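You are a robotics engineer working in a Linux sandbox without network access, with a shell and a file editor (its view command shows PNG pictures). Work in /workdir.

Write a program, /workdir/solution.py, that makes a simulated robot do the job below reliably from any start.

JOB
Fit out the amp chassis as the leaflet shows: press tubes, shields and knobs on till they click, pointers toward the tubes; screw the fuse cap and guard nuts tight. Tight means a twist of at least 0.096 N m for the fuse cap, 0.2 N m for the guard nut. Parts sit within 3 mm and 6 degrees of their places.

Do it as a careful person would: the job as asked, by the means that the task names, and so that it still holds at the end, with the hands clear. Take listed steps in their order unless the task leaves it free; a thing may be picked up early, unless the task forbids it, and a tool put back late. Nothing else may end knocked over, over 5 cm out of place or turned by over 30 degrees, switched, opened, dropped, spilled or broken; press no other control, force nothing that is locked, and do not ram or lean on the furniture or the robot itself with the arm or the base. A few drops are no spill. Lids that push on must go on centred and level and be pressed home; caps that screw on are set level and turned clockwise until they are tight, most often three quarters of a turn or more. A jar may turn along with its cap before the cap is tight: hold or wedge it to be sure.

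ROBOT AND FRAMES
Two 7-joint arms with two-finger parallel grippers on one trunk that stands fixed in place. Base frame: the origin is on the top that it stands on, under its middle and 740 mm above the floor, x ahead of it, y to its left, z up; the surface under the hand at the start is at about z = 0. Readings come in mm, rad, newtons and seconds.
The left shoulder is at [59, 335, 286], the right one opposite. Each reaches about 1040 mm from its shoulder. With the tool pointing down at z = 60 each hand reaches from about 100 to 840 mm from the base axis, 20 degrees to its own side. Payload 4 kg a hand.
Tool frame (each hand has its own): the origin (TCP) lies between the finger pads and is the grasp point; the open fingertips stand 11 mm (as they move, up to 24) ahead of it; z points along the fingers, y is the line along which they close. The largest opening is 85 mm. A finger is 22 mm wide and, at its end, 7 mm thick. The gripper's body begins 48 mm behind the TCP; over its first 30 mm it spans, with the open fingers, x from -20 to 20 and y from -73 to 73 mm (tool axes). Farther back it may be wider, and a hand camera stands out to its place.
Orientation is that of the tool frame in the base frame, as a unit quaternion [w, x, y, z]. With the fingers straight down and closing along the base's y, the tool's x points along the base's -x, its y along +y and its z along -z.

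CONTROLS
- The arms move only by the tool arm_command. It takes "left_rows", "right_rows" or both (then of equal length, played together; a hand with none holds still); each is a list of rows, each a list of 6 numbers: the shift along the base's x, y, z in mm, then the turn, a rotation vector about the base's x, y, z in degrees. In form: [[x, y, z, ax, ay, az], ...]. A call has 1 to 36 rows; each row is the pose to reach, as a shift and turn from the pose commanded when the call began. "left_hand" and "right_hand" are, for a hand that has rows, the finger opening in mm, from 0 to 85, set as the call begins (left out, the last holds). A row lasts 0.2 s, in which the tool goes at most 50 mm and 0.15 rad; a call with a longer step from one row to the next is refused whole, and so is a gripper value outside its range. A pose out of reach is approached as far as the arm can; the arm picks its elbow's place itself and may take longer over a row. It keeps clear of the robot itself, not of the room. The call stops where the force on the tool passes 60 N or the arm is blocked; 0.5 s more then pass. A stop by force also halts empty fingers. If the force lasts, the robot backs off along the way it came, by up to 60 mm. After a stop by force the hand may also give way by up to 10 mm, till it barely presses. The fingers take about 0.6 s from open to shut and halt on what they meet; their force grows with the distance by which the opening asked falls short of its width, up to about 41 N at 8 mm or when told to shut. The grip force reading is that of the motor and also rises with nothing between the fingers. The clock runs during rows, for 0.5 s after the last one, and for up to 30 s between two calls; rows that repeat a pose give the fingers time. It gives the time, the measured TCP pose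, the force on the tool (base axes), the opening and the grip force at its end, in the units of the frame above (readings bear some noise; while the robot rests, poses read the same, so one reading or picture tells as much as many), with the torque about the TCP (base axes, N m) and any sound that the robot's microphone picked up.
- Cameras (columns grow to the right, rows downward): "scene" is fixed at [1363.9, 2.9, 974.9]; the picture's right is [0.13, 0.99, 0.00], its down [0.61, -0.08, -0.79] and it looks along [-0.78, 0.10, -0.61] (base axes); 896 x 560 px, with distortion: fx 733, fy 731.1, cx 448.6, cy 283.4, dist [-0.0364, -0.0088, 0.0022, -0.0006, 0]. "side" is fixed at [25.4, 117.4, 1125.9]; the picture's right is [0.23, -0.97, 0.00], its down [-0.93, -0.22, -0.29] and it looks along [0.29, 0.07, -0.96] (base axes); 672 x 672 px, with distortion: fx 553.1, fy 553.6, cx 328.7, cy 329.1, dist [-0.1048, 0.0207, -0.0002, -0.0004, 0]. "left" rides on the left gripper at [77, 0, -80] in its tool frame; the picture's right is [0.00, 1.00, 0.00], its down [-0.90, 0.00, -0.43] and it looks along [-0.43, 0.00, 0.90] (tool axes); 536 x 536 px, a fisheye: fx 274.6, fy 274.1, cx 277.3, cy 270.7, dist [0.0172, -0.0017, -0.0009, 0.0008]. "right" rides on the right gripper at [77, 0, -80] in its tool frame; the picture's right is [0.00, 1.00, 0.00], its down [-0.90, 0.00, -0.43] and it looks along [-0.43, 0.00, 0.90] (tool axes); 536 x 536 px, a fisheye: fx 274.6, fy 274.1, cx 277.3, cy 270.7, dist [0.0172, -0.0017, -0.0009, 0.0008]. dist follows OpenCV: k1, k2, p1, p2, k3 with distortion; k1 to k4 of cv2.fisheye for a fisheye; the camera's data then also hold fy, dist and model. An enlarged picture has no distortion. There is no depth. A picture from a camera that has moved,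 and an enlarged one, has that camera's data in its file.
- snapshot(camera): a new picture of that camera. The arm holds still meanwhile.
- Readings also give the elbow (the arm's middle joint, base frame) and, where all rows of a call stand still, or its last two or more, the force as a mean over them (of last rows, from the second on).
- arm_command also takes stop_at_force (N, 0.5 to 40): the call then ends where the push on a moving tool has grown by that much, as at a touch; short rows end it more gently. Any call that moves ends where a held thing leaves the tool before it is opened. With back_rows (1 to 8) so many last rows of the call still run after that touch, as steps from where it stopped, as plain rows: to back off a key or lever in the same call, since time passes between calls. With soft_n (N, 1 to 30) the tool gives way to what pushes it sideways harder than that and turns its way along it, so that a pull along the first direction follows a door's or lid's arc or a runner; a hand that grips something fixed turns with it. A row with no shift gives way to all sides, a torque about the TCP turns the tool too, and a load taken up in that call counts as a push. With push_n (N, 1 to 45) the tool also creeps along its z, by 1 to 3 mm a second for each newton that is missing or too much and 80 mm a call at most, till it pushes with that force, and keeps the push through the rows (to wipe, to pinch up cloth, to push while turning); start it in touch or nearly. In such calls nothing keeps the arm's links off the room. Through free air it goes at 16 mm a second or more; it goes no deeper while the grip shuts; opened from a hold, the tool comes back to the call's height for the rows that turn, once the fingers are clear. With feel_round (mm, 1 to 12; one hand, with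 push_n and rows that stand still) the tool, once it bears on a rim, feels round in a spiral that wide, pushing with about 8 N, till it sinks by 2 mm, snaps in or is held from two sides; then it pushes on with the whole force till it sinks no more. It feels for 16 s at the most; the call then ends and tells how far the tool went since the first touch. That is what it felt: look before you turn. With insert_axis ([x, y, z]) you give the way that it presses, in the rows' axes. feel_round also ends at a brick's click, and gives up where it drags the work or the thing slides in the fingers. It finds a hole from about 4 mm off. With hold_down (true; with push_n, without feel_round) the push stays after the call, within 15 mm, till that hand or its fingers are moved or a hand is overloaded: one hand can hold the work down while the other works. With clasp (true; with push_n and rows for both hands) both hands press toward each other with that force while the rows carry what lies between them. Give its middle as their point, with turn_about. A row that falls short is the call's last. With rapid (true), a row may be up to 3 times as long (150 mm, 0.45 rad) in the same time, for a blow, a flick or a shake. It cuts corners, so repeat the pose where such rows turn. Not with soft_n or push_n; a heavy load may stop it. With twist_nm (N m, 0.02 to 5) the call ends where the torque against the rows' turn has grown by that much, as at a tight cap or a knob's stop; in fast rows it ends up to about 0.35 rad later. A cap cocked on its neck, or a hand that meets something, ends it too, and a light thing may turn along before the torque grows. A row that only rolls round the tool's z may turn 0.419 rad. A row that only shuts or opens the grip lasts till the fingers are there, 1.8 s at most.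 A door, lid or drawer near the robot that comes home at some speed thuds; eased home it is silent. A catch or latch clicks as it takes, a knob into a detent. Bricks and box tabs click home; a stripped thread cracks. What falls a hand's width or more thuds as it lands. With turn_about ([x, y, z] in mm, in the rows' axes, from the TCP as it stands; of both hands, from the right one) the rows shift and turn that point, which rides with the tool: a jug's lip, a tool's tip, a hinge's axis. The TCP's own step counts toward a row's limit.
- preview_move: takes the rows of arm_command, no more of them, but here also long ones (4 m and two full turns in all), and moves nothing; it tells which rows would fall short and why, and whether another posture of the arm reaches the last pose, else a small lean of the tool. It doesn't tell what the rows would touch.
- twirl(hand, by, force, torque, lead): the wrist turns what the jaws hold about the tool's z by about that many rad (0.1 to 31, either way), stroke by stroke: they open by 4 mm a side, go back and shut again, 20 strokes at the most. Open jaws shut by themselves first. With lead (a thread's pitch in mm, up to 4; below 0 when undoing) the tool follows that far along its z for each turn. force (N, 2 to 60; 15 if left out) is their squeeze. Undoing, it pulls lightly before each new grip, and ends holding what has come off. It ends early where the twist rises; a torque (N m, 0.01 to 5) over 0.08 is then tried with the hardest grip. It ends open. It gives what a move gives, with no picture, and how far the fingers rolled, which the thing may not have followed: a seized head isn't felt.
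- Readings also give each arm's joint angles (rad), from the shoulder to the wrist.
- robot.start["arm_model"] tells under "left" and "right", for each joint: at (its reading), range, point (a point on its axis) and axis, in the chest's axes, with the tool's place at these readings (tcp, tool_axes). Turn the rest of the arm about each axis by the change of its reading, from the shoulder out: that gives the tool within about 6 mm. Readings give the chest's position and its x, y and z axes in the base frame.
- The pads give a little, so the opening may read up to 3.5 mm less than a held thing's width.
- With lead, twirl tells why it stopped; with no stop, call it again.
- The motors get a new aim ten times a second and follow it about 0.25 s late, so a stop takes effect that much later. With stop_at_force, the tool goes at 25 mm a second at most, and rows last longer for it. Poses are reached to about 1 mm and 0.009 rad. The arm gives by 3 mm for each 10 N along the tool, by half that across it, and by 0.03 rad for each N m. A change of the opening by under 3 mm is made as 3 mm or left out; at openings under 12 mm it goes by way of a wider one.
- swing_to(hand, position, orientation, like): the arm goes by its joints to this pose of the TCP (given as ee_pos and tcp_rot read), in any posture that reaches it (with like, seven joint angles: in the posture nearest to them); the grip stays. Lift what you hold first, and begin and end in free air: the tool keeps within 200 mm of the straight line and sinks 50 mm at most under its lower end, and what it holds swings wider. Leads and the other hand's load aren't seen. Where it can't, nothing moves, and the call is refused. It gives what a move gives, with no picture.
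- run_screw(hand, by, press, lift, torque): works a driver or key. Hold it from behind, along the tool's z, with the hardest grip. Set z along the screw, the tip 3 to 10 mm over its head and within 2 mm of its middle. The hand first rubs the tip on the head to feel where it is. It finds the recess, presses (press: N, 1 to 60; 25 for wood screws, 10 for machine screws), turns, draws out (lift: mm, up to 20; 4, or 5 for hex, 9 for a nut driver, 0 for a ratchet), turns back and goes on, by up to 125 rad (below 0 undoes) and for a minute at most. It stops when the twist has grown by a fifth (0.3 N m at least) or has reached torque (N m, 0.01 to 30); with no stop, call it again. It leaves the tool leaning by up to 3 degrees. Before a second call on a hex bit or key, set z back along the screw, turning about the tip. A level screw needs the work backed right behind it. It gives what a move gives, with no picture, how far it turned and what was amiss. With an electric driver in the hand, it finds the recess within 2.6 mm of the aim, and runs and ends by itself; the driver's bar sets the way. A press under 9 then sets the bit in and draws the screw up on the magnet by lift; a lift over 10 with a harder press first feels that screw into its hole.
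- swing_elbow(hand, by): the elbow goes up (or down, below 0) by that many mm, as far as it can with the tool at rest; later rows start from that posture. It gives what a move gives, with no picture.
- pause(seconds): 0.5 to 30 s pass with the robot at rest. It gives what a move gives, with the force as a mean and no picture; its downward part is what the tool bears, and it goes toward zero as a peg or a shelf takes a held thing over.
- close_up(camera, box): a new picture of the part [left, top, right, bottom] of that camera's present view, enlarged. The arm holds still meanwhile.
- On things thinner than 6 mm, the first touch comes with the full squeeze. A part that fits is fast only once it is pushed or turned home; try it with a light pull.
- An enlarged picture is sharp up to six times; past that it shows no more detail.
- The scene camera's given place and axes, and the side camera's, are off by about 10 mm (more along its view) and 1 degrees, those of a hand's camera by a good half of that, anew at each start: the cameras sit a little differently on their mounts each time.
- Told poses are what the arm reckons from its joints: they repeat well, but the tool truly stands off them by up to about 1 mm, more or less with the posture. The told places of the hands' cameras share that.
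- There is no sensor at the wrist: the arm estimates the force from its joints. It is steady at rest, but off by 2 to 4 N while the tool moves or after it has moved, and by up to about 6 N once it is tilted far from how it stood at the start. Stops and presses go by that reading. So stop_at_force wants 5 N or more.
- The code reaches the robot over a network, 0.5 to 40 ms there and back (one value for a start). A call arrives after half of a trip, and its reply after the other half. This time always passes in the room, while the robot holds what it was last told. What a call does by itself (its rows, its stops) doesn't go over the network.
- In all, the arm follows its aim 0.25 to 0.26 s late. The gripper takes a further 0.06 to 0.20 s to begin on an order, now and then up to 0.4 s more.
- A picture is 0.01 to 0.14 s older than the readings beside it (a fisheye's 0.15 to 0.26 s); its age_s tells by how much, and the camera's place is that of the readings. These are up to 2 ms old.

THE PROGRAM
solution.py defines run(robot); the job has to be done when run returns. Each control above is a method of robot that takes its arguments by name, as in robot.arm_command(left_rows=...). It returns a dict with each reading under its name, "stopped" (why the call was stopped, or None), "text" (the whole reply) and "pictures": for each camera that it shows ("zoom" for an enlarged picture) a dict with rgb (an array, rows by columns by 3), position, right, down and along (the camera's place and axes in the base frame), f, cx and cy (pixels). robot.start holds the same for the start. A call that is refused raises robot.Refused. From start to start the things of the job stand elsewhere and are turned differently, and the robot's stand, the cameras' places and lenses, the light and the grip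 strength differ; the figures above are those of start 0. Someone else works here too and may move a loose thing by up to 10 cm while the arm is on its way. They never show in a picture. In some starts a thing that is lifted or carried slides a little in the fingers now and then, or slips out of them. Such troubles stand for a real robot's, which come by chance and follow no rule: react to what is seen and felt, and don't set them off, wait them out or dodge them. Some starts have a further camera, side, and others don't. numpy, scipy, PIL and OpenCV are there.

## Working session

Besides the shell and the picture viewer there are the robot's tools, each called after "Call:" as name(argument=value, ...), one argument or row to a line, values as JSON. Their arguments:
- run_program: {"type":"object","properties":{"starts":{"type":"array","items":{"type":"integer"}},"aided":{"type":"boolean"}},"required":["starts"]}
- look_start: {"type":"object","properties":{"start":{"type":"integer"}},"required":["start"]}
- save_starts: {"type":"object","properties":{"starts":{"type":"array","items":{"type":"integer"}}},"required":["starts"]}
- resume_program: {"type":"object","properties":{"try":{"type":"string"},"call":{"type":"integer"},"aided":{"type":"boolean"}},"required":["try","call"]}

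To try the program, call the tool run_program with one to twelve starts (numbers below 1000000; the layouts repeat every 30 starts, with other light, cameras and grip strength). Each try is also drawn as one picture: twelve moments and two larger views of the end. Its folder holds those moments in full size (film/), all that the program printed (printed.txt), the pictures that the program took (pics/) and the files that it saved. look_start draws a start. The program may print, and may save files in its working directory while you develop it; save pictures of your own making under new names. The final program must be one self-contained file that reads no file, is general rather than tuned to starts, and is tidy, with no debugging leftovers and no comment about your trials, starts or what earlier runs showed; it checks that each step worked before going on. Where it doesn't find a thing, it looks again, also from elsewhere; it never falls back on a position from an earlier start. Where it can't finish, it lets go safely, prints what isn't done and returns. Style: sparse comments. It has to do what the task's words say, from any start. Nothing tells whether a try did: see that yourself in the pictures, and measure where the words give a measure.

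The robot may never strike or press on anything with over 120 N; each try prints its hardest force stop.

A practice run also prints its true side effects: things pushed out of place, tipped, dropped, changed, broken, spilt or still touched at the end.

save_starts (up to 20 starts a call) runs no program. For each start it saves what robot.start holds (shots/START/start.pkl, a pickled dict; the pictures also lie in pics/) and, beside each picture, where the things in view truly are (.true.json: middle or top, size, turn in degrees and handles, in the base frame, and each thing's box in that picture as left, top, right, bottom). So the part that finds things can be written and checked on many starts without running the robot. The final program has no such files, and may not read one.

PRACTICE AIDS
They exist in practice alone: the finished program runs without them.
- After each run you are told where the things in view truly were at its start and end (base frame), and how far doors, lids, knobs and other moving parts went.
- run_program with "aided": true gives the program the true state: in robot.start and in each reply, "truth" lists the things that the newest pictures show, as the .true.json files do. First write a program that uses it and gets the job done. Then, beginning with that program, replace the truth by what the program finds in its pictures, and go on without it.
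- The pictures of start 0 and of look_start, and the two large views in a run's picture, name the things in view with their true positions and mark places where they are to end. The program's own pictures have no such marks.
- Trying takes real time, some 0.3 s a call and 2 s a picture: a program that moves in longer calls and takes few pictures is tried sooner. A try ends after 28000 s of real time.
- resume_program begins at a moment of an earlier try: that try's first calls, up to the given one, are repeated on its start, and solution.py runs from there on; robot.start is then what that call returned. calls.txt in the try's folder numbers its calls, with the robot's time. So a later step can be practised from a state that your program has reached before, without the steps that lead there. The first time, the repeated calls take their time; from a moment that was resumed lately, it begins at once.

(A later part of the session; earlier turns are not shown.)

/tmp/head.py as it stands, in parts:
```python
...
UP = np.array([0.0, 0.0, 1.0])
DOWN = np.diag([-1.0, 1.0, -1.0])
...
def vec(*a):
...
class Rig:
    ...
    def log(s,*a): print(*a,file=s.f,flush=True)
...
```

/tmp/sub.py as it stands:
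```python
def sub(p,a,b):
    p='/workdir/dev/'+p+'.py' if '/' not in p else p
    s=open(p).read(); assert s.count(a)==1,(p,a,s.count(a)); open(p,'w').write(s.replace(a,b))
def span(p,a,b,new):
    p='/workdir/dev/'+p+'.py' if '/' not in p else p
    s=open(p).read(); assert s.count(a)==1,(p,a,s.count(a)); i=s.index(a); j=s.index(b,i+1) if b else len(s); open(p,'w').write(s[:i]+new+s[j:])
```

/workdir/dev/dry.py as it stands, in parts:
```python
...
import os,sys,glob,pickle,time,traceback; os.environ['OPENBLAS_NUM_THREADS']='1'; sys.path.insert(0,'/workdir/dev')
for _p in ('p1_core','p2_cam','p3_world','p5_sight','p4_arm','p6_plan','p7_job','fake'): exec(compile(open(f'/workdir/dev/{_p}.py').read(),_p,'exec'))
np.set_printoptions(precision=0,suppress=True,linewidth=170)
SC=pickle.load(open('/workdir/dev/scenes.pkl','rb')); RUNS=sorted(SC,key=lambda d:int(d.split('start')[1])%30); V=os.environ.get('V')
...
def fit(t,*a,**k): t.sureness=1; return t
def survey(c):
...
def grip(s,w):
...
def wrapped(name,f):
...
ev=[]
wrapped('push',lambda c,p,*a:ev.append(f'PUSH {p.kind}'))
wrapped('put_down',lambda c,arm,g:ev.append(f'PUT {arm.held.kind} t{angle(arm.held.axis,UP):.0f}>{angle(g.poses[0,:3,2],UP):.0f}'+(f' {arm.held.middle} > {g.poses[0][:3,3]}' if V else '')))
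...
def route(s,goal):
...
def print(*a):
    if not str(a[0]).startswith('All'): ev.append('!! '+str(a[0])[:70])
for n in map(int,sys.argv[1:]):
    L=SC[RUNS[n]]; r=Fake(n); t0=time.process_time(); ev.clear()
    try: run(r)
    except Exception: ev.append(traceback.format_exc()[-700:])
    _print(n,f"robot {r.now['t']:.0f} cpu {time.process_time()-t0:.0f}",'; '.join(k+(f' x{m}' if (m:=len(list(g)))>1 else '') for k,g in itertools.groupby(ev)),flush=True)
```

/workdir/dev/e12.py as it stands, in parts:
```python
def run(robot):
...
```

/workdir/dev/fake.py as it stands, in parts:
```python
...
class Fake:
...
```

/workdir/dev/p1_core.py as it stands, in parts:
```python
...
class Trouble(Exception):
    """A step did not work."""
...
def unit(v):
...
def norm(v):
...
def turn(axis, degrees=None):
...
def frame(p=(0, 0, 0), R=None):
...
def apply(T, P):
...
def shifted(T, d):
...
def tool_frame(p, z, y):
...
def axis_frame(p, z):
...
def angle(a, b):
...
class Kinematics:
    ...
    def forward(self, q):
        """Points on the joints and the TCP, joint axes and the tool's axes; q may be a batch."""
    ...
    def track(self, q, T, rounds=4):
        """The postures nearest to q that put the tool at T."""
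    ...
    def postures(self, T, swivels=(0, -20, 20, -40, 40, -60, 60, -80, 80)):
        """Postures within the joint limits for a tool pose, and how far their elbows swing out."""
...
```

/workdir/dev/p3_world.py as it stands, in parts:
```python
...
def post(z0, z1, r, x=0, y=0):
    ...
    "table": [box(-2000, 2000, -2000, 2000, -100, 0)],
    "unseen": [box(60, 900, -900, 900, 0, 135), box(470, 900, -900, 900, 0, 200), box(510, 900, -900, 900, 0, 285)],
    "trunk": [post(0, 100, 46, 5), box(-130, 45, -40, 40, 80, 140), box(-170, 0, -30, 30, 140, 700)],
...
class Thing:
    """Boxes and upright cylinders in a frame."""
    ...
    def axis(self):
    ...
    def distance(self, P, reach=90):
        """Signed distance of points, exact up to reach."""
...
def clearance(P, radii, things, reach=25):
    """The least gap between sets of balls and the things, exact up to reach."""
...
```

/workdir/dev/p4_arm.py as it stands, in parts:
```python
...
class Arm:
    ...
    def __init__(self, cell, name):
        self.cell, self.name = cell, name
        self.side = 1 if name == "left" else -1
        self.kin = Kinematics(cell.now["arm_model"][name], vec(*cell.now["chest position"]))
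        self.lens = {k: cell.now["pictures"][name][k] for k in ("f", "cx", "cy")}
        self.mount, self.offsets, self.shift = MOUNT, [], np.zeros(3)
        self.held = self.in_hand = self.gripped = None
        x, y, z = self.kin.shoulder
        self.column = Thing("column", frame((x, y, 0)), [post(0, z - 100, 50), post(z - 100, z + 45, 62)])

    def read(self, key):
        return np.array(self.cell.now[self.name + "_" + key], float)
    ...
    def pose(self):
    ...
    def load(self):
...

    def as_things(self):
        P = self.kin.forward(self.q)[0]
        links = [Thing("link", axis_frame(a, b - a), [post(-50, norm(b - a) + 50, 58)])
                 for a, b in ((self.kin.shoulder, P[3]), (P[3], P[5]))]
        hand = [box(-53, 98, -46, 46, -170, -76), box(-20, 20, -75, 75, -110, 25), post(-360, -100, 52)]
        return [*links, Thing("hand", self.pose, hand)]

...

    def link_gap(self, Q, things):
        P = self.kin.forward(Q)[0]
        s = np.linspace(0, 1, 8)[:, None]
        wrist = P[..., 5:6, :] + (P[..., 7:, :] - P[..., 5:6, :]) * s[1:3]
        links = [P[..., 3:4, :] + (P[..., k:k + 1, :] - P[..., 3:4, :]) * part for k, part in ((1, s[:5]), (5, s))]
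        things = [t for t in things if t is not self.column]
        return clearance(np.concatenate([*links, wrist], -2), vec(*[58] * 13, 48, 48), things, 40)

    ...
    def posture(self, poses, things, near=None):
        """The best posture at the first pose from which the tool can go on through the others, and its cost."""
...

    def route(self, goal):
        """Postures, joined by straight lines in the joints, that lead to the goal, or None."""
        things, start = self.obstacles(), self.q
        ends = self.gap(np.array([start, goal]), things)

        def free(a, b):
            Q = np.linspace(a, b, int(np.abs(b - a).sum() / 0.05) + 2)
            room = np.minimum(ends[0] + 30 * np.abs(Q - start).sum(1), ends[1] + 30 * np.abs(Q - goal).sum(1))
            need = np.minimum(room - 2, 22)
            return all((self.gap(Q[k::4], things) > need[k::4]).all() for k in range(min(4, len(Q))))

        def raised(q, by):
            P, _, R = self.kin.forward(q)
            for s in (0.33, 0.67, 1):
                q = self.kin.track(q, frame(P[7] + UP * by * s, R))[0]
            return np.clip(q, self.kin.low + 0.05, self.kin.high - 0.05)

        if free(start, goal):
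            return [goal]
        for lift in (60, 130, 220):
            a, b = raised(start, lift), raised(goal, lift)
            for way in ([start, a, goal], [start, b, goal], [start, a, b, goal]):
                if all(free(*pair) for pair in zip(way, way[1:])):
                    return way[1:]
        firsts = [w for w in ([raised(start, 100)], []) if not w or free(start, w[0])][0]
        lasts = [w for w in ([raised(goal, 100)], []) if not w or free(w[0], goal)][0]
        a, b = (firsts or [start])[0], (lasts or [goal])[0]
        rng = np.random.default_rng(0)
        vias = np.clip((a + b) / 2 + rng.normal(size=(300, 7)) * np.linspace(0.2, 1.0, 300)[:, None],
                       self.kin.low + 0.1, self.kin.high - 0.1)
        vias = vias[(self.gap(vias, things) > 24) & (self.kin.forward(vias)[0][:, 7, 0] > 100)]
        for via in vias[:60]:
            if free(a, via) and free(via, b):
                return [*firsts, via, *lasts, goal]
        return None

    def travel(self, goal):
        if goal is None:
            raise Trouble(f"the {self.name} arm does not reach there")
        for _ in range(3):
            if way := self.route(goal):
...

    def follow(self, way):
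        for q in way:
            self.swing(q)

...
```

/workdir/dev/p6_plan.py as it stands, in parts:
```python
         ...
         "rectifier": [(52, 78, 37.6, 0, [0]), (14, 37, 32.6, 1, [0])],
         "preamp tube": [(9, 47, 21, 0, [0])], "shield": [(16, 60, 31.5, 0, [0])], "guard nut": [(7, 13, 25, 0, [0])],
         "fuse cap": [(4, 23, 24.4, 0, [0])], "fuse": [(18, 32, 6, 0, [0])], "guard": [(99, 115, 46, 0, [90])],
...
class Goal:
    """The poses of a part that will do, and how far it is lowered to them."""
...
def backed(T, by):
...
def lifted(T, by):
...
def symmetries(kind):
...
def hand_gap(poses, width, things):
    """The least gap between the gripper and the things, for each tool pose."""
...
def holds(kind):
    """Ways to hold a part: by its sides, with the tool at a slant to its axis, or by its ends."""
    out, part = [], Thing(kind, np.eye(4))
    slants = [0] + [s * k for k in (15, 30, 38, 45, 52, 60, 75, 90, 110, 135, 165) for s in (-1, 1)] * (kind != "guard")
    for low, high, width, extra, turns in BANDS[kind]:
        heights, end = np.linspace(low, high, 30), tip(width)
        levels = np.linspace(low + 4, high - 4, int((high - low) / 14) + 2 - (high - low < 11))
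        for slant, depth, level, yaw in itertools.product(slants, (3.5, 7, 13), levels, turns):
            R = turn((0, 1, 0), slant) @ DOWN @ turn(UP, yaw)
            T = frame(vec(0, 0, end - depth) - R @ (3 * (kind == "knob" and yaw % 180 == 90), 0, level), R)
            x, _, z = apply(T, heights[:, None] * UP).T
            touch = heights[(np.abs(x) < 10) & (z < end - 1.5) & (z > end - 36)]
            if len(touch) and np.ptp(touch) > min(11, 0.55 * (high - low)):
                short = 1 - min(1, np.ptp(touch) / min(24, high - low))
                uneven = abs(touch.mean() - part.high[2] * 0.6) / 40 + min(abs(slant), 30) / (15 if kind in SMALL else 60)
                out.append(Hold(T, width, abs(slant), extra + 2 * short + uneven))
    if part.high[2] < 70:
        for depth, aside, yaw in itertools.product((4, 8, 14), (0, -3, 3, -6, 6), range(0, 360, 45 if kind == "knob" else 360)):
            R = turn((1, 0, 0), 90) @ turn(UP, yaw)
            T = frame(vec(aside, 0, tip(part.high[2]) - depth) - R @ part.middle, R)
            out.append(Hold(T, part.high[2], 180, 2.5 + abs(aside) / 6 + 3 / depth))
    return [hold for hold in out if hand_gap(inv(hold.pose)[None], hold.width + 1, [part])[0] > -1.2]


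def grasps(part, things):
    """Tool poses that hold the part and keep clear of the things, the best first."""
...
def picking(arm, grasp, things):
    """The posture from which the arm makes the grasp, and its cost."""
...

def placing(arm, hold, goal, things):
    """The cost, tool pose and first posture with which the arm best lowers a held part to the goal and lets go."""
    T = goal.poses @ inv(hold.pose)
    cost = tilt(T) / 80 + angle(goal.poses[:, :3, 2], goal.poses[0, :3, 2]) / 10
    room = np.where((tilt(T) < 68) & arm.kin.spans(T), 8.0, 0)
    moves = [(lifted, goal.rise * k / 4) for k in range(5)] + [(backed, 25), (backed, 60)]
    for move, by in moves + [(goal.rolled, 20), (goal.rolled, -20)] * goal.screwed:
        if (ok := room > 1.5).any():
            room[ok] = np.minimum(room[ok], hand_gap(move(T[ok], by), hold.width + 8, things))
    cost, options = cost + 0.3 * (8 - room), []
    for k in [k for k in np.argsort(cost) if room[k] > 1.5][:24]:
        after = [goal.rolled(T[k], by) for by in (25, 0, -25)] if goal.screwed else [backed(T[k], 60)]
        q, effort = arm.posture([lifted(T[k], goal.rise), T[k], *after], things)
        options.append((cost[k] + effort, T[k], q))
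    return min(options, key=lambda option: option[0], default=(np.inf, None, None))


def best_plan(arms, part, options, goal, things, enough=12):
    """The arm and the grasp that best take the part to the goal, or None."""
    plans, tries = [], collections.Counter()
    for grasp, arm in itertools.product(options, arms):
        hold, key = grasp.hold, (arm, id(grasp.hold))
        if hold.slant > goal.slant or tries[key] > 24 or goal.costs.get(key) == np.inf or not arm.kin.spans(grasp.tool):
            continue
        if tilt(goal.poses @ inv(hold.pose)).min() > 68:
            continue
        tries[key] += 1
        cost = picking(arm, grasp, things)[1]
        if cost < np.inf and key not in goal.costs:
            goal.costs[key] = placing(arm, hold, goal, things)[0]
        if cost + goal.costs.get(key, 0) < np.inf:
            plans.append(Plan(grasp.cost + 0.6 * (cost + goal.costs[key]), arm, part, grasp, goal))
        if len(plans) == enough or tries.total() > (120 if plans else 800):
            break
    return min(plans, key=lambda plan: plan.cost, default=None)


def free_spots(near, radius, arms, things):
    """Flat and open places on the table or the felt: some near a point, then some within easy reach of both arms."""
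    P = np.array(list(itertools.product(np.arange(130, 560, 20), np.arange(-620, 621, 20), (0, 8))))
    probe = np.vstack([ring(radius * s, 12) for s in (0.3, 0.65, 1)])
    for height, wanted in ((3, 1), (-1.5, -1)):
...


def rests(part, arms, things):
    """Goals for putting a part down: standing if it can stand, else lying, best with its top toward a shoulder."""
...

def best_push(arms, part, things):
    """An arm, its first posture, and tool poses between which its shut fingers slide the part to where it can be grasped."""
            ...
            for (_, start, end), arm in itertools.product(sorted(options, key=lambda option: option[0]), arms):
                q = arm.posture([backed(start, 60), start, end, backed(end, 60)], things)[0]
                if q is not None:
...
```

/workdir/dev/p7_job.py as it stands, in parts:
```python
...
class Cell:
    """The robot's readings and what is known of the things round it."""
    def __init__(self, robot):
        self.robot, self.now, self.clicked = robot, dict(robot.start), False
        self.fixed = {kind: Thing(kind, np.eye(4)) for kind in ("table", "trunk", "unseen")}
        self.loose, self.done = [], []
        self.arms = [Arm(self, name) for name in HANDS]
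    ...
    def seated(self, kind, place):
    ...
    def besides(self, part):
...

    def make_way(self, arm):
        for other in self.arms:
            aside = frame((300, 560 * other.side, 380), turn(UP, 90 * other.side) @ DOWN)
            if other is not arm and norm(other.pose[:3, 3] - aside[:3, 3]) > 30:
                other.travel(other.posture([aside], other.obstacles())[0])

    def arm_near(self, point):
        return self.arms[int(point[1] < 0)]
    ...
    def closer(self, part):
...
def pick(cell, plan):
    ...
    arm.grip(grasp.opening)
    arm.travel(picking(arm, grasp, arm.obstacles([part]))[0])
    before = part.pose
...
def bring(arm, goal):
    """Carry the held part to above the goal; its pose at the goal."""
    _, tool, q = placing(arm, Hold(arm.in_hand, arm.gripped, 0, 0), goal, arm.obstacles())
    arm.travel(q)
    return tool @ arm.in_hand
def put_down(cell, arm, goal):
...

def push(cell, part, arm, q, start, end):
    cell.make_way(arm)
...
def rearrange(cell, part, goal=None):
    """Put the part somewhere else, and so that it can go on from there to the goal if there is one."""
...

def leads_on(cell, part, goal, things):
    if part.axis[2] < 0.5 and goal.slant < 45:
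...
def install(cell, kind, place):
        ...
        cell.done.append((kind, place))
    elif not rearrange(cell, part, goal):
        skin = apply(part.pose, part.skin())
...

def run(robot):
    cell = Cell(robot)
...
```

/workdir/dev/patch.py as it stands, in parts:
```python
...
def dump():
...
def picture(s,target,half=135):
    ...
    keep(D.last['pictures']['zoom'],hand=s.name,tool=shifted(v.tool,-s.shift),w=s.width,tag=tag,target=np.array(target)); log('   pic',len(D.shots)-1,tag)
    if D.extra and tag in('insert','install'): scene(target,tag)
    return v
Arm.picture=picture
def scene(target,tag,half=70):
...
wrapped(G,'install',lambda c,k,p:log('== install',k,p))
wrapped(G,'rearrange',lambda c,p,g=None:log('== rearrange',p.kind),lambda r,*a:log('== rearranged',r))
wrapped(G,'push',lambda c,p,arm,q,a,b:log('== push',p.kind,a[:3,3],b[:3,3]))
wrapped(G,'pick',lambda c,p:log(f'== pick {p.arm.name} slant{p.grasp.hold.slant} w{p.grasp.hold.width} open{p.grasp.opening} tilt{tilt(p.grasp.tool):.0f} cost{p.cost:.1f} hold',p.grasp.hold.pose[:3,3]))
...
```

View /workdir/view/a.png

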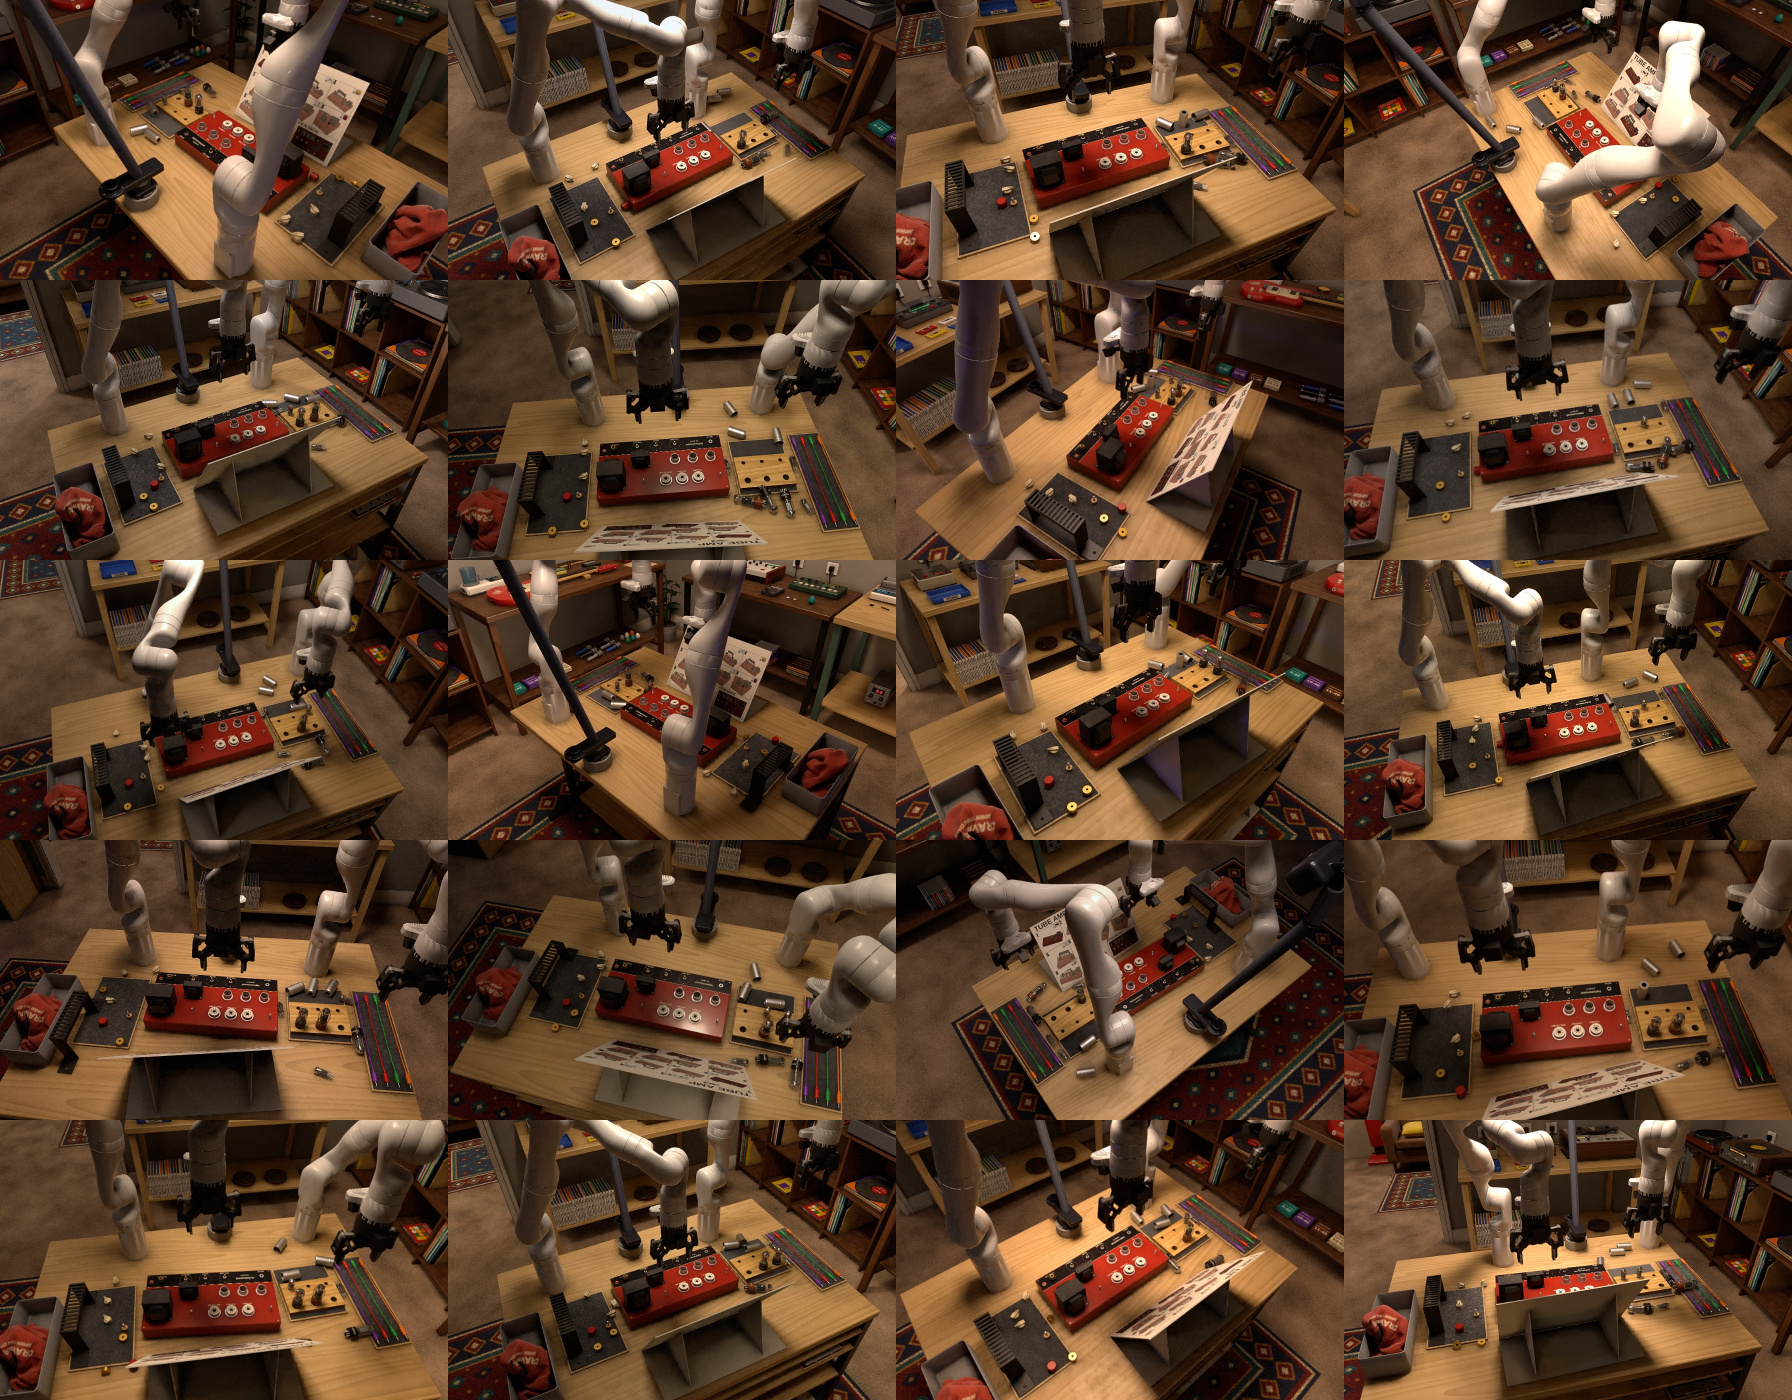

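```bash
cd /workdir && cat > /tmp/e.py <<'EOF'
exec(open('/tmp/sub.py').read())
span('p4_arm','    def route(self','    def follow(self','''    def route(self, goal):
        """Postures, joined by straight lines in the joints, that lead to the goal, or None; trees grow from both ends."""
        things, ends, rng = self.obstacles(), np.array([self.q, goal]), self.cell.rng
        tight = self.gap(ends, things)

        def advance(a, b):
            Q = np.linspace(a, b, int(np.abs(b - a).sum() / 0.05) + 2)
            need = np.minimum((tight - 2 + 25 * np.abs(Q[:, None] - ends).sum(2)).min(1), 20)
            for k in range(1, len(Q), 24):
                blocked = self.gap(Q[k:k + 24], things) < need[k:k + 24]
                if blocked.any():
                    return Q[max(k + blocked.argmax() - 4, 0)]
            return b

        def moved(q, shift):
            P, _, R = self.kin.forward(q)
            for s in (0.33, 0.67, 1):
                q = self.kin.track(q, frame(P[7] + shift * s, R))[0]
            return q

        trees = [[[q]] for q in ends]
        for k in range(600):
            own, other = trees[k % 2], trees[1 - k % 2]
            if k < 9:
                aim = moved(own[0][0], UP * (0, 60, 130, 220, 300)[(k + 1) // 2])
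            elif k % 3 == 0:
                aim = moved(own[rng.integers(len(own))][-1], rng.normal((0, 0, 80), 80))
            else:
                aim = ends[0] + rng.random(7) * (ends[1] - ends[0]) + rng.normal(size=7) * min(k / 100, 1.5)
            aim = np.clip(aim, self.kin.low + 0.1, self.kin.high - 0.1)
            way = min(own, key=lambda way: norm(way[-1] - aim))
            own.append(way := [*way, advance(way[-1], aim)])
            back = min(other, key=lambda back: norm(back[-1] - way[-1]))
            other.append(back := [*back, advance(back[-1], way[-1])])
            if back[-1] is way[-1]:
                way, short = (way + back[-2::-1])[::-1 if k % 2 else 1], [0]
                while (i := short[-1]) < len(way) - 1:
                    short.append(next(j for j in range(len(way) - 1, i, -1) if j == i + 1 or advance(way[i], way[j]) is way[j]))
                return [way[i] for i in short[1:]]
        return None

    def travel(self, goal):
        if goal is None:
            raise Trouble(f"the {self.name} arm does not reach there")
        if not (way := self.route(goal)):
            raise Trouble(f"the {self.name} arm finds no free way")
        self.follow(way)

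''')
sub('p4_arm','''post(z - 100, z + 45, 62)])
''','''post(z - 100, z + 45, 62)])
        self.parked = self.posture([frame((330, 600 * self.side, 400), turn(UP, 90 * self.side) @ DOWN)], [])[0]
''')
span('p4_arm','    def as_things(self','    def link_gap(','''    def as_things(self, q):
        P, _, R = self.kin.forward(q)
        links = [Thing("link", axis_frame(a, b - a), [post(-50, norm(b - a) + 50, 58)])
                 for a, b in ((self.kin.shoulder, P[3]), (P[3], P[5]))]
        hand = [box(-53, 98, -46, 46, -170, -76), box(-20, 20, -75, 75, -110, 25), post(-360, -100, 52)]
        return [*links, Thing("hand", frame(P[7], R), hand)]

    @property
    def other(self):
        return self.cell.arms[self.side > 0]

    @functools.cached_property
    def aside(self):
        return self.as_things(self.parked)

    def obstacles(self, skip=None):
        return self.cell.besides(skip) + self.other.as_things(self.other.q)

''')
sub('p7_job','arm.obstacles([part])','arm.obstacles(part)')
span('p7_job','    def make_way(','    def arm_near(','''    def make_way(self, arm):
        for other in self.arms:
            if other is not arm and norm(other.q - other.parked) > 0.15:
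                other.travel(other.parked)

''')
sub('p7_job','''for kind in ("table", "trunk", "unseen")}
        self.loose, self.done = [], []''','''for kind in ("table", "room", "trunk", "unseen")}
        self.loose, self.done, self.rng = [], [], np.random.default_rng(0)''')
sub('p3_world','''    "unseen":''','''    "room": [box(-900, -330, -1500, 1500, 0, 1500), box(-900, 1500, 950, 1500, 0, 1500), box(-900, 1500, -1500, -950, 0, 1500)],
    "unseen":''')
sub('p6_plan','''        cost = picking(arm, grasp, things)[1]
        if cost < np.inf and key not in goal.costs:
            goal.costs[key] = placing(arm, hold, goal, things)[0]
''','''        cost = picking(arm, grasp, things + arm.other.aside)[1]
        if cost < np.inf and key not in goal.costs:
            goal.costs[key] = placing(arm, hold, goal, things + arm.other.aside)[0]
''')
sub('p6_plan','def placing(arm, hold, goal, things):','def placing(arm, hold, goal, things, least=1.5):')
sub('p6_plan','(ok := room > 1.5)','(ok := room > least)'); sub('p6_plan','if room[k] > 1.5]','if room[k] > least]'); sub('p6_plan','8.0, 0)','8.0, -9)')
sub('p7_job','0, 0), goal, arm.obstacles())\n    arm.travel(q)','0, 0), goal, arm.obstacles(), 0.3)\n    arm.travel(q)')
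sub('p6_plan','backed(end, 60)], things)[0]','backed(end, 60)], things + arm.other.aside)[0]')
sub('p6_plan','''    P = np.array(list(itertools.product(np.arange(130, 560, 20), np.arange(-620, 621, 20), (0, 8))))
''','''    x, y = next(t for t in things if t.kind == "chassis").pose[:2, 3]
    P = np.array(list(itertools.product(np.arange(130, x + 260, 20), np.arange(y - 480, y + 481, 20), (0, 8))))
''')
sub('patch',"    if D.extra and tag in('insert','install'): scene(target,tag)\n","")
EOF
python3 /tmp/e.py; time python3 dev/dry.py 0 1 2 4 12 17 22 24
```

```text
0 robot 1288 cpu 29 PUSH power tube; PUT power tube t93>90; PUT preamp tube t89>90
1 robot 1536 cpu 30 PUT preamp tube t91>90; PUSH preamp tube; PUT preamp tube t89>90; PUT fuse cap t90>90; PUT fuse cap t90>0
2 robot 984 cpu 66 PUT preamp tube t91>90; !! there is no way to take the shield x9; !! Not done: shield, fuse, fuse cap, knob, knob, knob
4 robot 1320 cpu 26 PUT preamp tube t91>90; PUT knob t0>0 x3
12 robot 849 cpu 38 !! there is no way to take the preamp tube x9; !! Not done: preamp tube, preamp tube, shield, shield, shield, fuse, fuse
17 robot 1523 cpu 29 PUT guard nut t90>0; PUT preamp tube t91>90; PUT shield t90>0; PUT shield t90>90; PUT knob t0>0 x2
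22 robot 1416 cpu 29 PUT preamp tube t90>90; PUSH preamp tube; PUT preamp tube t91>90; PUT shield t90>0; PUT fuse cap t90>0; PUT knob t0>0
24 robot 1434 cpu 38 PUT preamp tube t90>90; PUT shield t90>90; PUT knob t24>0; !! there is no way to take the knob x9; !! Not done: knob
real	7m12.609s
user	4m43.535s
sys	0m3.037s
```

```bash
cd /workdir && tail -1 train.log; python3 - <<'EOF'
p='dev/dry.py'; s=open(p).read()
s=s.replace("    if not str(a[0]).startswith('All'): ev.append('!! '+str(a[0])[:70])\n","""    if not str(a[0]).startswith('All'): ev.append('!! '+str(a[0])[:70])
    if str(a[0]).startswith('there is no way'):
        f=a[0].__traceback__.tb_next.tb_frame.f_locals; c=f['cell']; pickle.dump(dict(part=(f['part'].kind,f['part'].pose),loose=[(t.kind,t.pose) for t in c.loose],done=c.done,step=(f['kind'],f['place'])),open(f'/tmp/stuck{n}.pkl','wb')); raise KeyError('stuck')
""").replace("    except Exception: ev.append","    except KeyError: pass\n    except Exception: ev.append")
s+='''
def restore(n):
    global L
    L=SC[RUNS[n]]; c=Cell(Fake(n)); c.survey(); S=pickle.load(open(f'/tmp/stuck{n}.pkl','rb')); c.loose=[fit(Thing(*t)) for t in S['loose']]; c.done=S['done']; part=min(c.loose,key=lambda t:norm(t.pose-S['part'][1]).sum())
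    kind,place=S['step']; seat=SEATS[kind]; home=c.seated(kind,place)
    return c,part,Goal(home.pose@symmetries(kind),seat.over-seat.home,seat.slant,kind in THREADS)
def topview(c,part,R=220,s=1.5):
    g=np.arange(-R,R,1/s); P=np.dstack([*np.meshgrid(g,g,indexing='ij'),np.zeros((len(g),len(g)))])*-1+part.middle*(1,1,0); im=np.zeros(P.shape,'u1')
    for z in (2,6,12,20,28,40,52,70,100,140,200):
        for t in c.things: im[t.distance(P+z*UP,1)<0]=(0,0,255) if t is part else (0,200,255) if t in c.loose else [60+min(z*2,190)]*3
    e=-(apply(part.pose,(0,0,part.high[2]))-part.middle)[:2]*s+R*s; cv2.circle(im,(int(e[1]),int(e[0])),3,(255,255,255),-1)
    return im
'''
open(p,'w').write(s)
EOF
python3 dev/dry.py 2 12 24; cat > /tmp/w.py <<'EOF'
import sys; NS=list(map(int,sys.argv[1:])); sys.argv=sys.argv[:1]
exec(open('/workdir/dev/dry.py').read()); print=_print; ims=[]
for n in NS:
    c,part,goal=restore(n); things=c.besides(part); O=grasps(part,things); ims.append(topview(c,part))
    print(n,part.kind,part.middle,part.axis*100,'grasps',len(O),collections.Counter(g.hold.slant for g in O))
    for a in c.arms: print('   ',a.name,collections.Counter(g.hold.slant for g in O[:600] if picking(a,g,things+a.other.aside)[1]<np.inf))
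cv2.imwrite('/workdir/view/a.png',np.hstack(ims))
EOF
python3 /tmp/w.py 2 12 24
```

```text
11999 3354 333.1 22.2 63.7 19.2 22.8 14.8 35.0 8.7 6.3 11.1 16.9 9.1 16.9 7.8 10.5 23.7 14.2 4.3 2.3 23.5
2 robot 896 cpu 21 PUT preamp tube t91>90; !! there is no way to take the shield
12 robot 655 cpu 11 !! there is no way to take the preamp tube
24 robot 1353 cpu 23 PUT preamp tube t90>90; PUT shield t90>90; PUT knob t24>0; !! there is no way to take the knob
2 shield [184. 301.  16.] [100.  -2.   0.] grasps 43 Counter({180: 43})
    left Counter()
    right Counter()
12 preamp tube [287. 379.  18.] [ -5. 100.  -2.] grasps 0 Counter()
    left Counter()
    right Counter()
24 knob [300. -92.  10.] [  0.   0. 100.] grasps 0 Counter()
    left Counter()
    right Counter()
```

View /workdir/view/a.png

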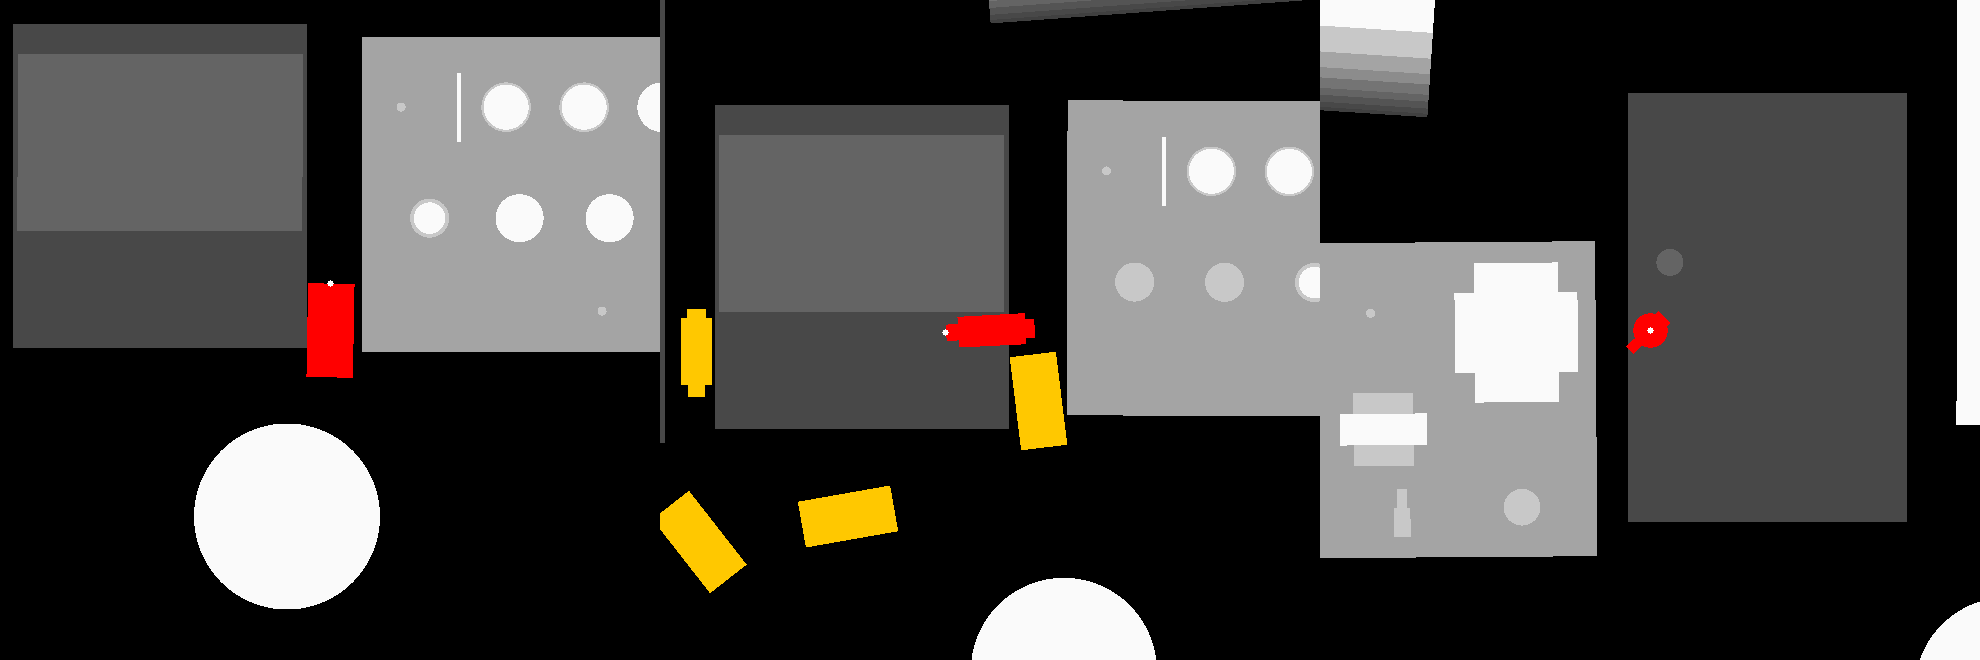

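```bash
cd /workdir && cat > /tmp/e.py <<'EOF'
exec(open('/tmp/sub.py').read())
sub('p4_arm','frame((330, 600 * self.side, 400), turn(UP, 90 * self.side) @ DOWN)','frame((130, 700 * self.side, 400), turn(UP, 90 * self.side) @ DOWN)')
sub('p6_plan','"shield": [(16, 60, 31.5, 0, [0])]','"shield": [(16, 60, 31.5, 0, [0]), (1, 18, 32, 2, [0])]')
span('p6_plan','def best_push(',None,'''def pushes(part, way, length):
    """First tool poses and strokes with which shut fingers move the part: from behind, or rolling it by its top."""
    skin, across = apply(part.pose, part.skin()), np.cross(UP, way)
    rear = skin[skin @ way < (skin @ way).min() + 4].mean(0)
    rear += way * ((skin - rear) @ way).min()
    leans = (0, 14, -14, 28, -28)
    for lean, pitch, aside, yaw in itertools.product(leans, leans[:3], (0, 5, -5, 10, -10), (0, 90, 180, 270)):
        room = 17 if yaw % 180 else 14
        point = vec(*rear[:2], max(rear[2] - 5, 3) + np.hypot(lean, pitch) / 5) - room * way + aside * across
        T = tool_frame(point, turn(way, lean) @ turn(across, pitch) @ -UP, turn(UP, yaw) @ way)
        yield abs(aside) / 4 + np.hypot(lean, pitch) / 24, backed(T, tip(0)), way * (length + room - 11), False
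    if length < 20 and abs(part.axis[2]) < 0.2 and abs(part.axis @ way) < 0.3:
        for lean, facing in itertools.product(leans, (1, -1)):
            T = tool_frame(part.middle + UP * (part.high[1] + 2.5 + abs(lean) / 8) - 8 * way, turn(way, lean) @ -UP, facing * across)
            yield 1.5 + abs(lean) / 24, backed(T, tip(0)), 2 * length * way, True


def best_push(arms, part, things, yielding=()):
    """An arm, its first posture, and a push that takes the part to where it can be grasped."""
    skin, firm = apply(part.pose, part.skin()), [t for t in things if t not in yielding]
    wall = min((t for t in firm if t.kind != "table"), key=lambda t: t.distance(skin).min())
    lines = [part.axis, np.cross(part.axis, UP)] if part.axis[2] < 0.5 else []
    lines += [w for w in wall.pose[:3, :2].T if all(30 < angle(w, line) < 150 for line in lines[:1])][:2 - len(lines) // 2]
    snug = min(clearance(skin[None], 0, firm)[0], 0) - 2
    for length, line, sense in itertools.product((15, 30, 50, 75, 105, 140), lines, (1, -1)):
        way, steps = sense * unit(line * (1, 1, 0)), np.linspace(0, 1, length // 8 + 2)
        if clearance(skin + length * steps[:, None, None] * way, 0, firm).min() < snug:
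            continue
        costs, starts, strokes, rolls = map(np.array, zip(*pushes(part, way, length)))
        room = np.full(len(starts), 4.0)
        for by, s, near in [(by, 0, [part, *things]) for by in (0, 10, 25, 45)] + [(0, s, firm) for s in steps]:
            T = backed(starts, by)
            T[:, :3, 3] += s * strokes
            room[room > 1] = np.minimum(room, 4)[room > 1].clip(None, hand_gap(T[room > 1], 0, near))
        order = [k for k in np.argsort(costs - room) if room[k] > 1][:40]
        after = grasps(Thing(part.kind, shifted(part.pose, length * way)), firm)[:60] if order else []
        if sum(picking(arm, grasp, firm + arm.other.aside)[1] < np.inf for grasp in after for arm in arms) < 8:
            continue
        for k, arm in itertools.product(order, arms):
            end = shifted(starts[k], strokes[k])
            q = arm.posture([backed(starts[k], 60), starts[k], end, backed(end, 60)], things + arm.other.aside)[0]
            if q is not None:
                return arm, q, starts[k], strokes[k], rolls[k]
    return None
''')
sub('p6_plan','room[room > 1] = np.minimum(room, 4)[room > 1].clip(None, hand_gap(T[room > 1], 0, near))','room[room > 1] = np.minimum(room[room > 1], hand_gap(T[room > 1], 0, near))')
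span('p7_job','def push(','def leads_on(','''def push(cell, part, yielding=()):
    """Shove the part to where it can be grasped; whether there was a way."""
    if not (found := best_push(cell.arms, part, cell.besides(part), yielding)):
        return False
    arm, q, start, stroke, rolls = found
    cell.make_way(arm)
    arm.grip(0)
    arm.travel(q)
    arm.line(backed(start, 45))
    stopped = arm.line(lifted(start, -6 * rolls), step=3, stop_at_force=6)["stopped"]
    if rolls:
        arm.line(shifted(arm.pose, stroke), step=3, push_n=5)
    elif not stopped:
        arm.line(shifted(start, stroke), step=4, stop_at_force=9)
    part.pose = shifted(part.pose, (arm.pose[:3, 3] - start[:3, 3]) * (1, 1, 0) / (1 + rolls))
    arm.line(backed(shifted(arm.pose, -2 * (not rolls) * unit(stroke)), 60), step=10)
    return True


def relocate(cell, part, goal=None):
    """Put the part somewhere else, and so that it can go on from there to the goal if there is one."""
    things = cell.besides(part)
    options = grasps(part, things)
    for rest in rests(part, cell.arms, things) if options else ():
        plan = best_plan(cell.arms, part, options, rest, things, 6)
        if plan and (goal is None or leads_on(cell, Thing(part.kind, rest.poses[0]), goal, things)):
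            pick(cell, plan)
            put_down(cell, plan.arm, rest)
            return True
    return False


def make_room(cell, part, goal):
    if relocate(cell, part, goal) or push(cell, part):
        return
    skin = apply(part.pose, part.skin())
    for other in sorted((t for t in cell.loose if t is not part), key=lambda t: t.distance(skin).min())[:3]:
        if other.distance(skin).min() < 70 and (other := cell.closer(other)) and (relocate(cell, other) or push(cell, other)):
            return
    if not (part := cell.closer(part)) or not push(cell, part, cell.loose):
        raise Trouble("there is no way to take the next part")


''')
span('p7_job','    elif not rearrange(','def run(','''    else:
        make_room(cell, part, goal)


''')
sub('dry',"wrapped('push',lambda c,p,*a:ev.append(f'PUSH {p.kind}'))","""_bp=best_push
def best_push(a,p,t,y=()):
    r=_bp(a,p,t,y)
    if r: ev.append(f'{"ROLL" if r[4] else "PUSH"}{"!"*bool(y)} {p.kind} {norm(r[3]):.0f}')
    return r""")
sub('patch',"wrapped(G,'rearrange',lambda c,p,g=None:log('== rearrange',p.kind),lambda r,*a:log('== rearranged',r))","wrapped(G,'relocate',lambda c,p,g=None:log('== relocate',p.kind),lambda r,*a:log('== relocated',r))")
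sub('patch',"wrapped(G,'push',lambda c,p,arm,q,a,b:log('== push',p.kind,a[:3,3],b[:3,3]))","wrapped(G,'best_push',None,lambda r,a,p,*t:log('== push',p.kind,r and (r[0].name,r[2][:3,3],r[3],r[4])))")
EOF
python3 /tmp/e.py; time python3 dev/dry.py 0 1 2 12 22; tail -1 train.log
```

```text
0 robot 1347 cpu 31 PUSH power tube 81; PUT power tube t93>90; PUT preamp tube t89>90
1 robot 1614 cpu 30 PUT preamp tube t91>90; PUT shield t90>0; PUSH preamp tube 56; PUT fuse cap t90>90; PUT fuse cap t90>0
2 robot 931 cpu 32 PUT preamp tube t91>90; !! there is no way to take the next part
12 robot 1094 cpu 52 PUSH! preamp tube 18 x2; PUSH shield 21; ROLL! preamp tube 30; PUSH! preamp tube 18; ROLL! preamp tube 30; PUSH! preamp tube 18; PUSH shield 18; ROLL! preamp tube 30; !! Not done: preamp tube, preamp tube, shield, shield, shield, fuse, fuse
22 robot 760 cpu 15 PUT preamp tube t90>90; PUT shield t90>0; !! there is no way to take the next part
13499 3780 280.7 15.1 55.5 13.1 17.3 9.8 32.6 9.9 5.3 10.2 16.1 5.9 12.0 6.4 14.7 18.7 12.6 1.5 2.3 21.8
real	4m0.353s
user	2m38.794s
sys	0m2.270s
```

```bash
cd /workdir && sed -i "s/f=a\[0\].__traceback__.tb_next.tb_frame.f_locals; c=f\['cell'\]/f=a[0].__traceback__.tb_next.tb_frame.f_locals; c=f['cell']/" dev/dry.py && cat >> /tmp/w.py <<'EOF'
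for n in NS:
    c,part,goal=restore(n); things=c.besides(part); O=grasps(part,things)
    for g in O[:6]:
        T=g.tool; print(T[:3,3],T[:3,2]*100,T[:3,0]*100,[hand_gap(np.array([move(T, by) for by in (6, 15, 30, 45, 60)]), width, things).min().round(1) for move, width in ((backed, g.opening), (lifted, g.hold.width))])
        for a in c.arms:
            Q,_=a.kin.postures(T); print('    ',a.name,len(Q),len(Q) and [(t.kind,a.link_gap(Q,[t]).max().round()) for t in things+a.other.aside if a.link_gap(Q,[t]).max()<15])
EOF
python3 /tmp/w.py 2 22
```

```text
2 shield [184. 301.  16.] [100.  -2.   0.] grasps 43 Counter({180: 43})
    left Counter()
    right Counter()
22 preamp tube [352.  33.  10.] [ 98. -17.  -2.] grasps 0 Counter()
    left Counter()
    right Counter()
[184. 304.  26.] [ -0. -26. -97.] [ -2. -97.  26.] [np.float64(3.4), np.float64(5.2)]
     left 0 0
     right 24 [('link', np.float64(-9.0))]
[184. 306.  25.] [ -1. -50. -87.] [ -2. -87.  50.] [np.float64(3.5), np.float64(6.0)]
     left 0 0
     right 0 0
[184. 305.  30.] [ -0. -26. -97.] [ -2. -97.  26.] [np.float64(3.4), np.float64(5.3)]
     left 0 0
     right 24 [('link', np.float64(-11.0))]
[184. 304.  31.] [   0.   -0. -100.] [  -2. -100.    0.] [np.float64(3.1), np.float64(7.0)]
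     left 0 0
     right 30 [('link', np.float64(-6.0))]
[184. 307.  25.] [ -0. -26. -97.] [ -2. -97.  26.] [np.float64(3.4), np.float64(5.4)]
     left 0 0
     right 0 0
[184. 301.  27.] [ -0. -26. -97.] [ -2. -97.  26.] [np.float64(3.4), np.float64(4.7)]
     left 0 0
     right 24 [('link', np.float64(-8.0))]
```

View /workdir/view/a.png

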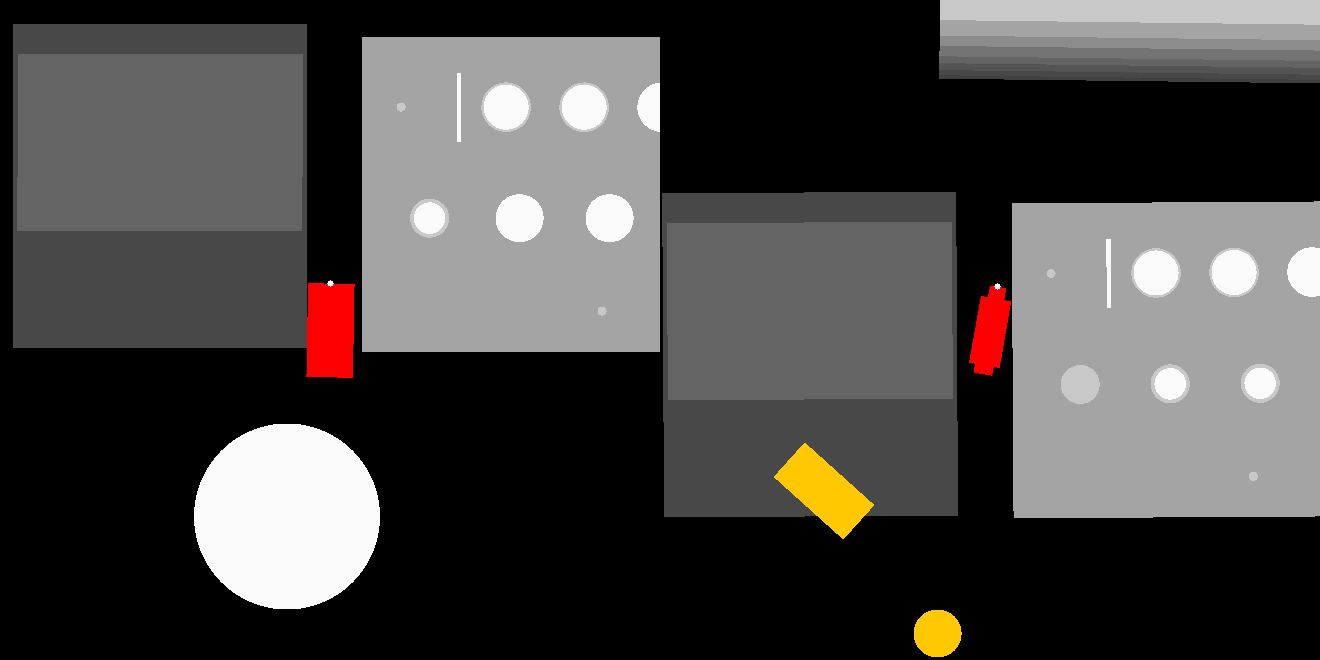

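```bash
cd /workdir && cat > /tmp/e.py <<'EOF'
exec(open('/tmp/sub.py').read())
sub('p6_plan','''    lines += [w for w in wall.pose[:3, :2].T if all(30 < angle(w, line) < 150 for line in lines[:1])][:2 - len(lines) // 2]
    snug = min(clearance(skin[None], 0, firm)[0], 0) - 2
''','''    lines += [w for w in wall.pose[:3, :2].T if all(4 < angle(w, line) < 176 for line in lines)]
''')
sub('p6_plan','''        if clearance(skin + length * steps[:, None, None] * way, 0, firm).min() < snug:
            continue
''','''        swept = skin + length * steps[:, None, None] * way
        hit = [t for t in things if t.distance(swept).min() < min(t.distance(skin).min(), 0) - 2]
        if any(t in firm for t in hit):
            continue
''')
sub('p6_plan','''        after = grasps(Thing(part.kind, shifted(part.pose, length * way)), firm)[:60] if order else []
        if sum(picking(arm, grasp, firm + arm.other.aside)[1] < np.inf for grasp in after for arm in arms) < 8:
''','''        staying = [t for t in things if t not in hit]
        after = grasps(Thing(part.kind, shifted(part.pose, length * way)), staying)[:60] if order else []
        if sum(picking(arm, grasp, staying + arm.other.aside)[1] < np.inf for grasp in after for arm in arms) < 8:
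''')
sub('p4_arm','[post(-50, norm(b - a) + 50, 58)]','[post(-25, norm(b - a) + 50, 52)]')
sub('p4_arm','vec(*[58] * 13, 48, 48)','vec(64, 60, 54, 50, 50, 64, 60, 54, 48, 45, 45, 50, 54, 48, 44)')
sub('p6_plan','(0, -3, 3, -6, 6), range(0, 360, 45','(0, -4, 4, -8, 8), range(0, 360, 45')
EOF
python3 /tmp/e.py; time python3 dev/dry.py 2 12 22 3 5 6 7 8 9 10; tail -1 train.log
```

```text
2 robot 937 cpu 31 PUT preamp tube t91>90; !! there is no way to take the next part
12 robot 1591 cpu 41 ROLL! preamp tube 30; PUT preamp tube t90>90; PUT shield t90>90 x2; PUT fuse cap t90>90; PUT fuse cap t90>0
22 robot 1400 cpu 34 PUT preamp tube t90>90; PUSH preamp tube 78; PUT preamp tube t91>90; PUT shield t90>0; PUT fuse cap t90>0; PUT knob t0>0
3 robot 1509 cpu 34 PUT preamp tube t89>90; PUSH preamp tube 78; PUT preamp tube t91>90 x2
5 robot 1347 cpu 26 PUT preamp tube t114>90; PUT preamp tube t89>90; PUT shield t90>90
6 robot 1469 cpu 32 PUSH power tube 21; PUT preamp tube t89>90; PUT preamp tube t91>90; PUT shield t90>90
7 robot 1304 cpu 27 PUT preamp tube t90>90; PUT shield t90>90
8 robot 1630 cpu 42 PUT preamp tube t90>90 x2; PUT shield t90>90 x2; PUT fuse cap t89>90; PUT fuse cap t90>0
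9 robot 1319 cpu 25 PUT preamp tube t91>90; PUT shield t90>90
10 robot 1501 cpu 34 PUT guard nut t44>0; PUT preamp tube t90>90 x2; PUT shield t90>90; PUSH knob 18; PUT knob t0>0 x2
14999 4326 249.6 15.3 45.8 13.5 20.5 9.3 25.7 7.7 6.7 7.4 12.0 5.0 11.2 7.9 7.4 18.2 10.2 4.4 3.5 17.9
real	8m9.055s
user	5m22.733s
sys	0m3.792s
```

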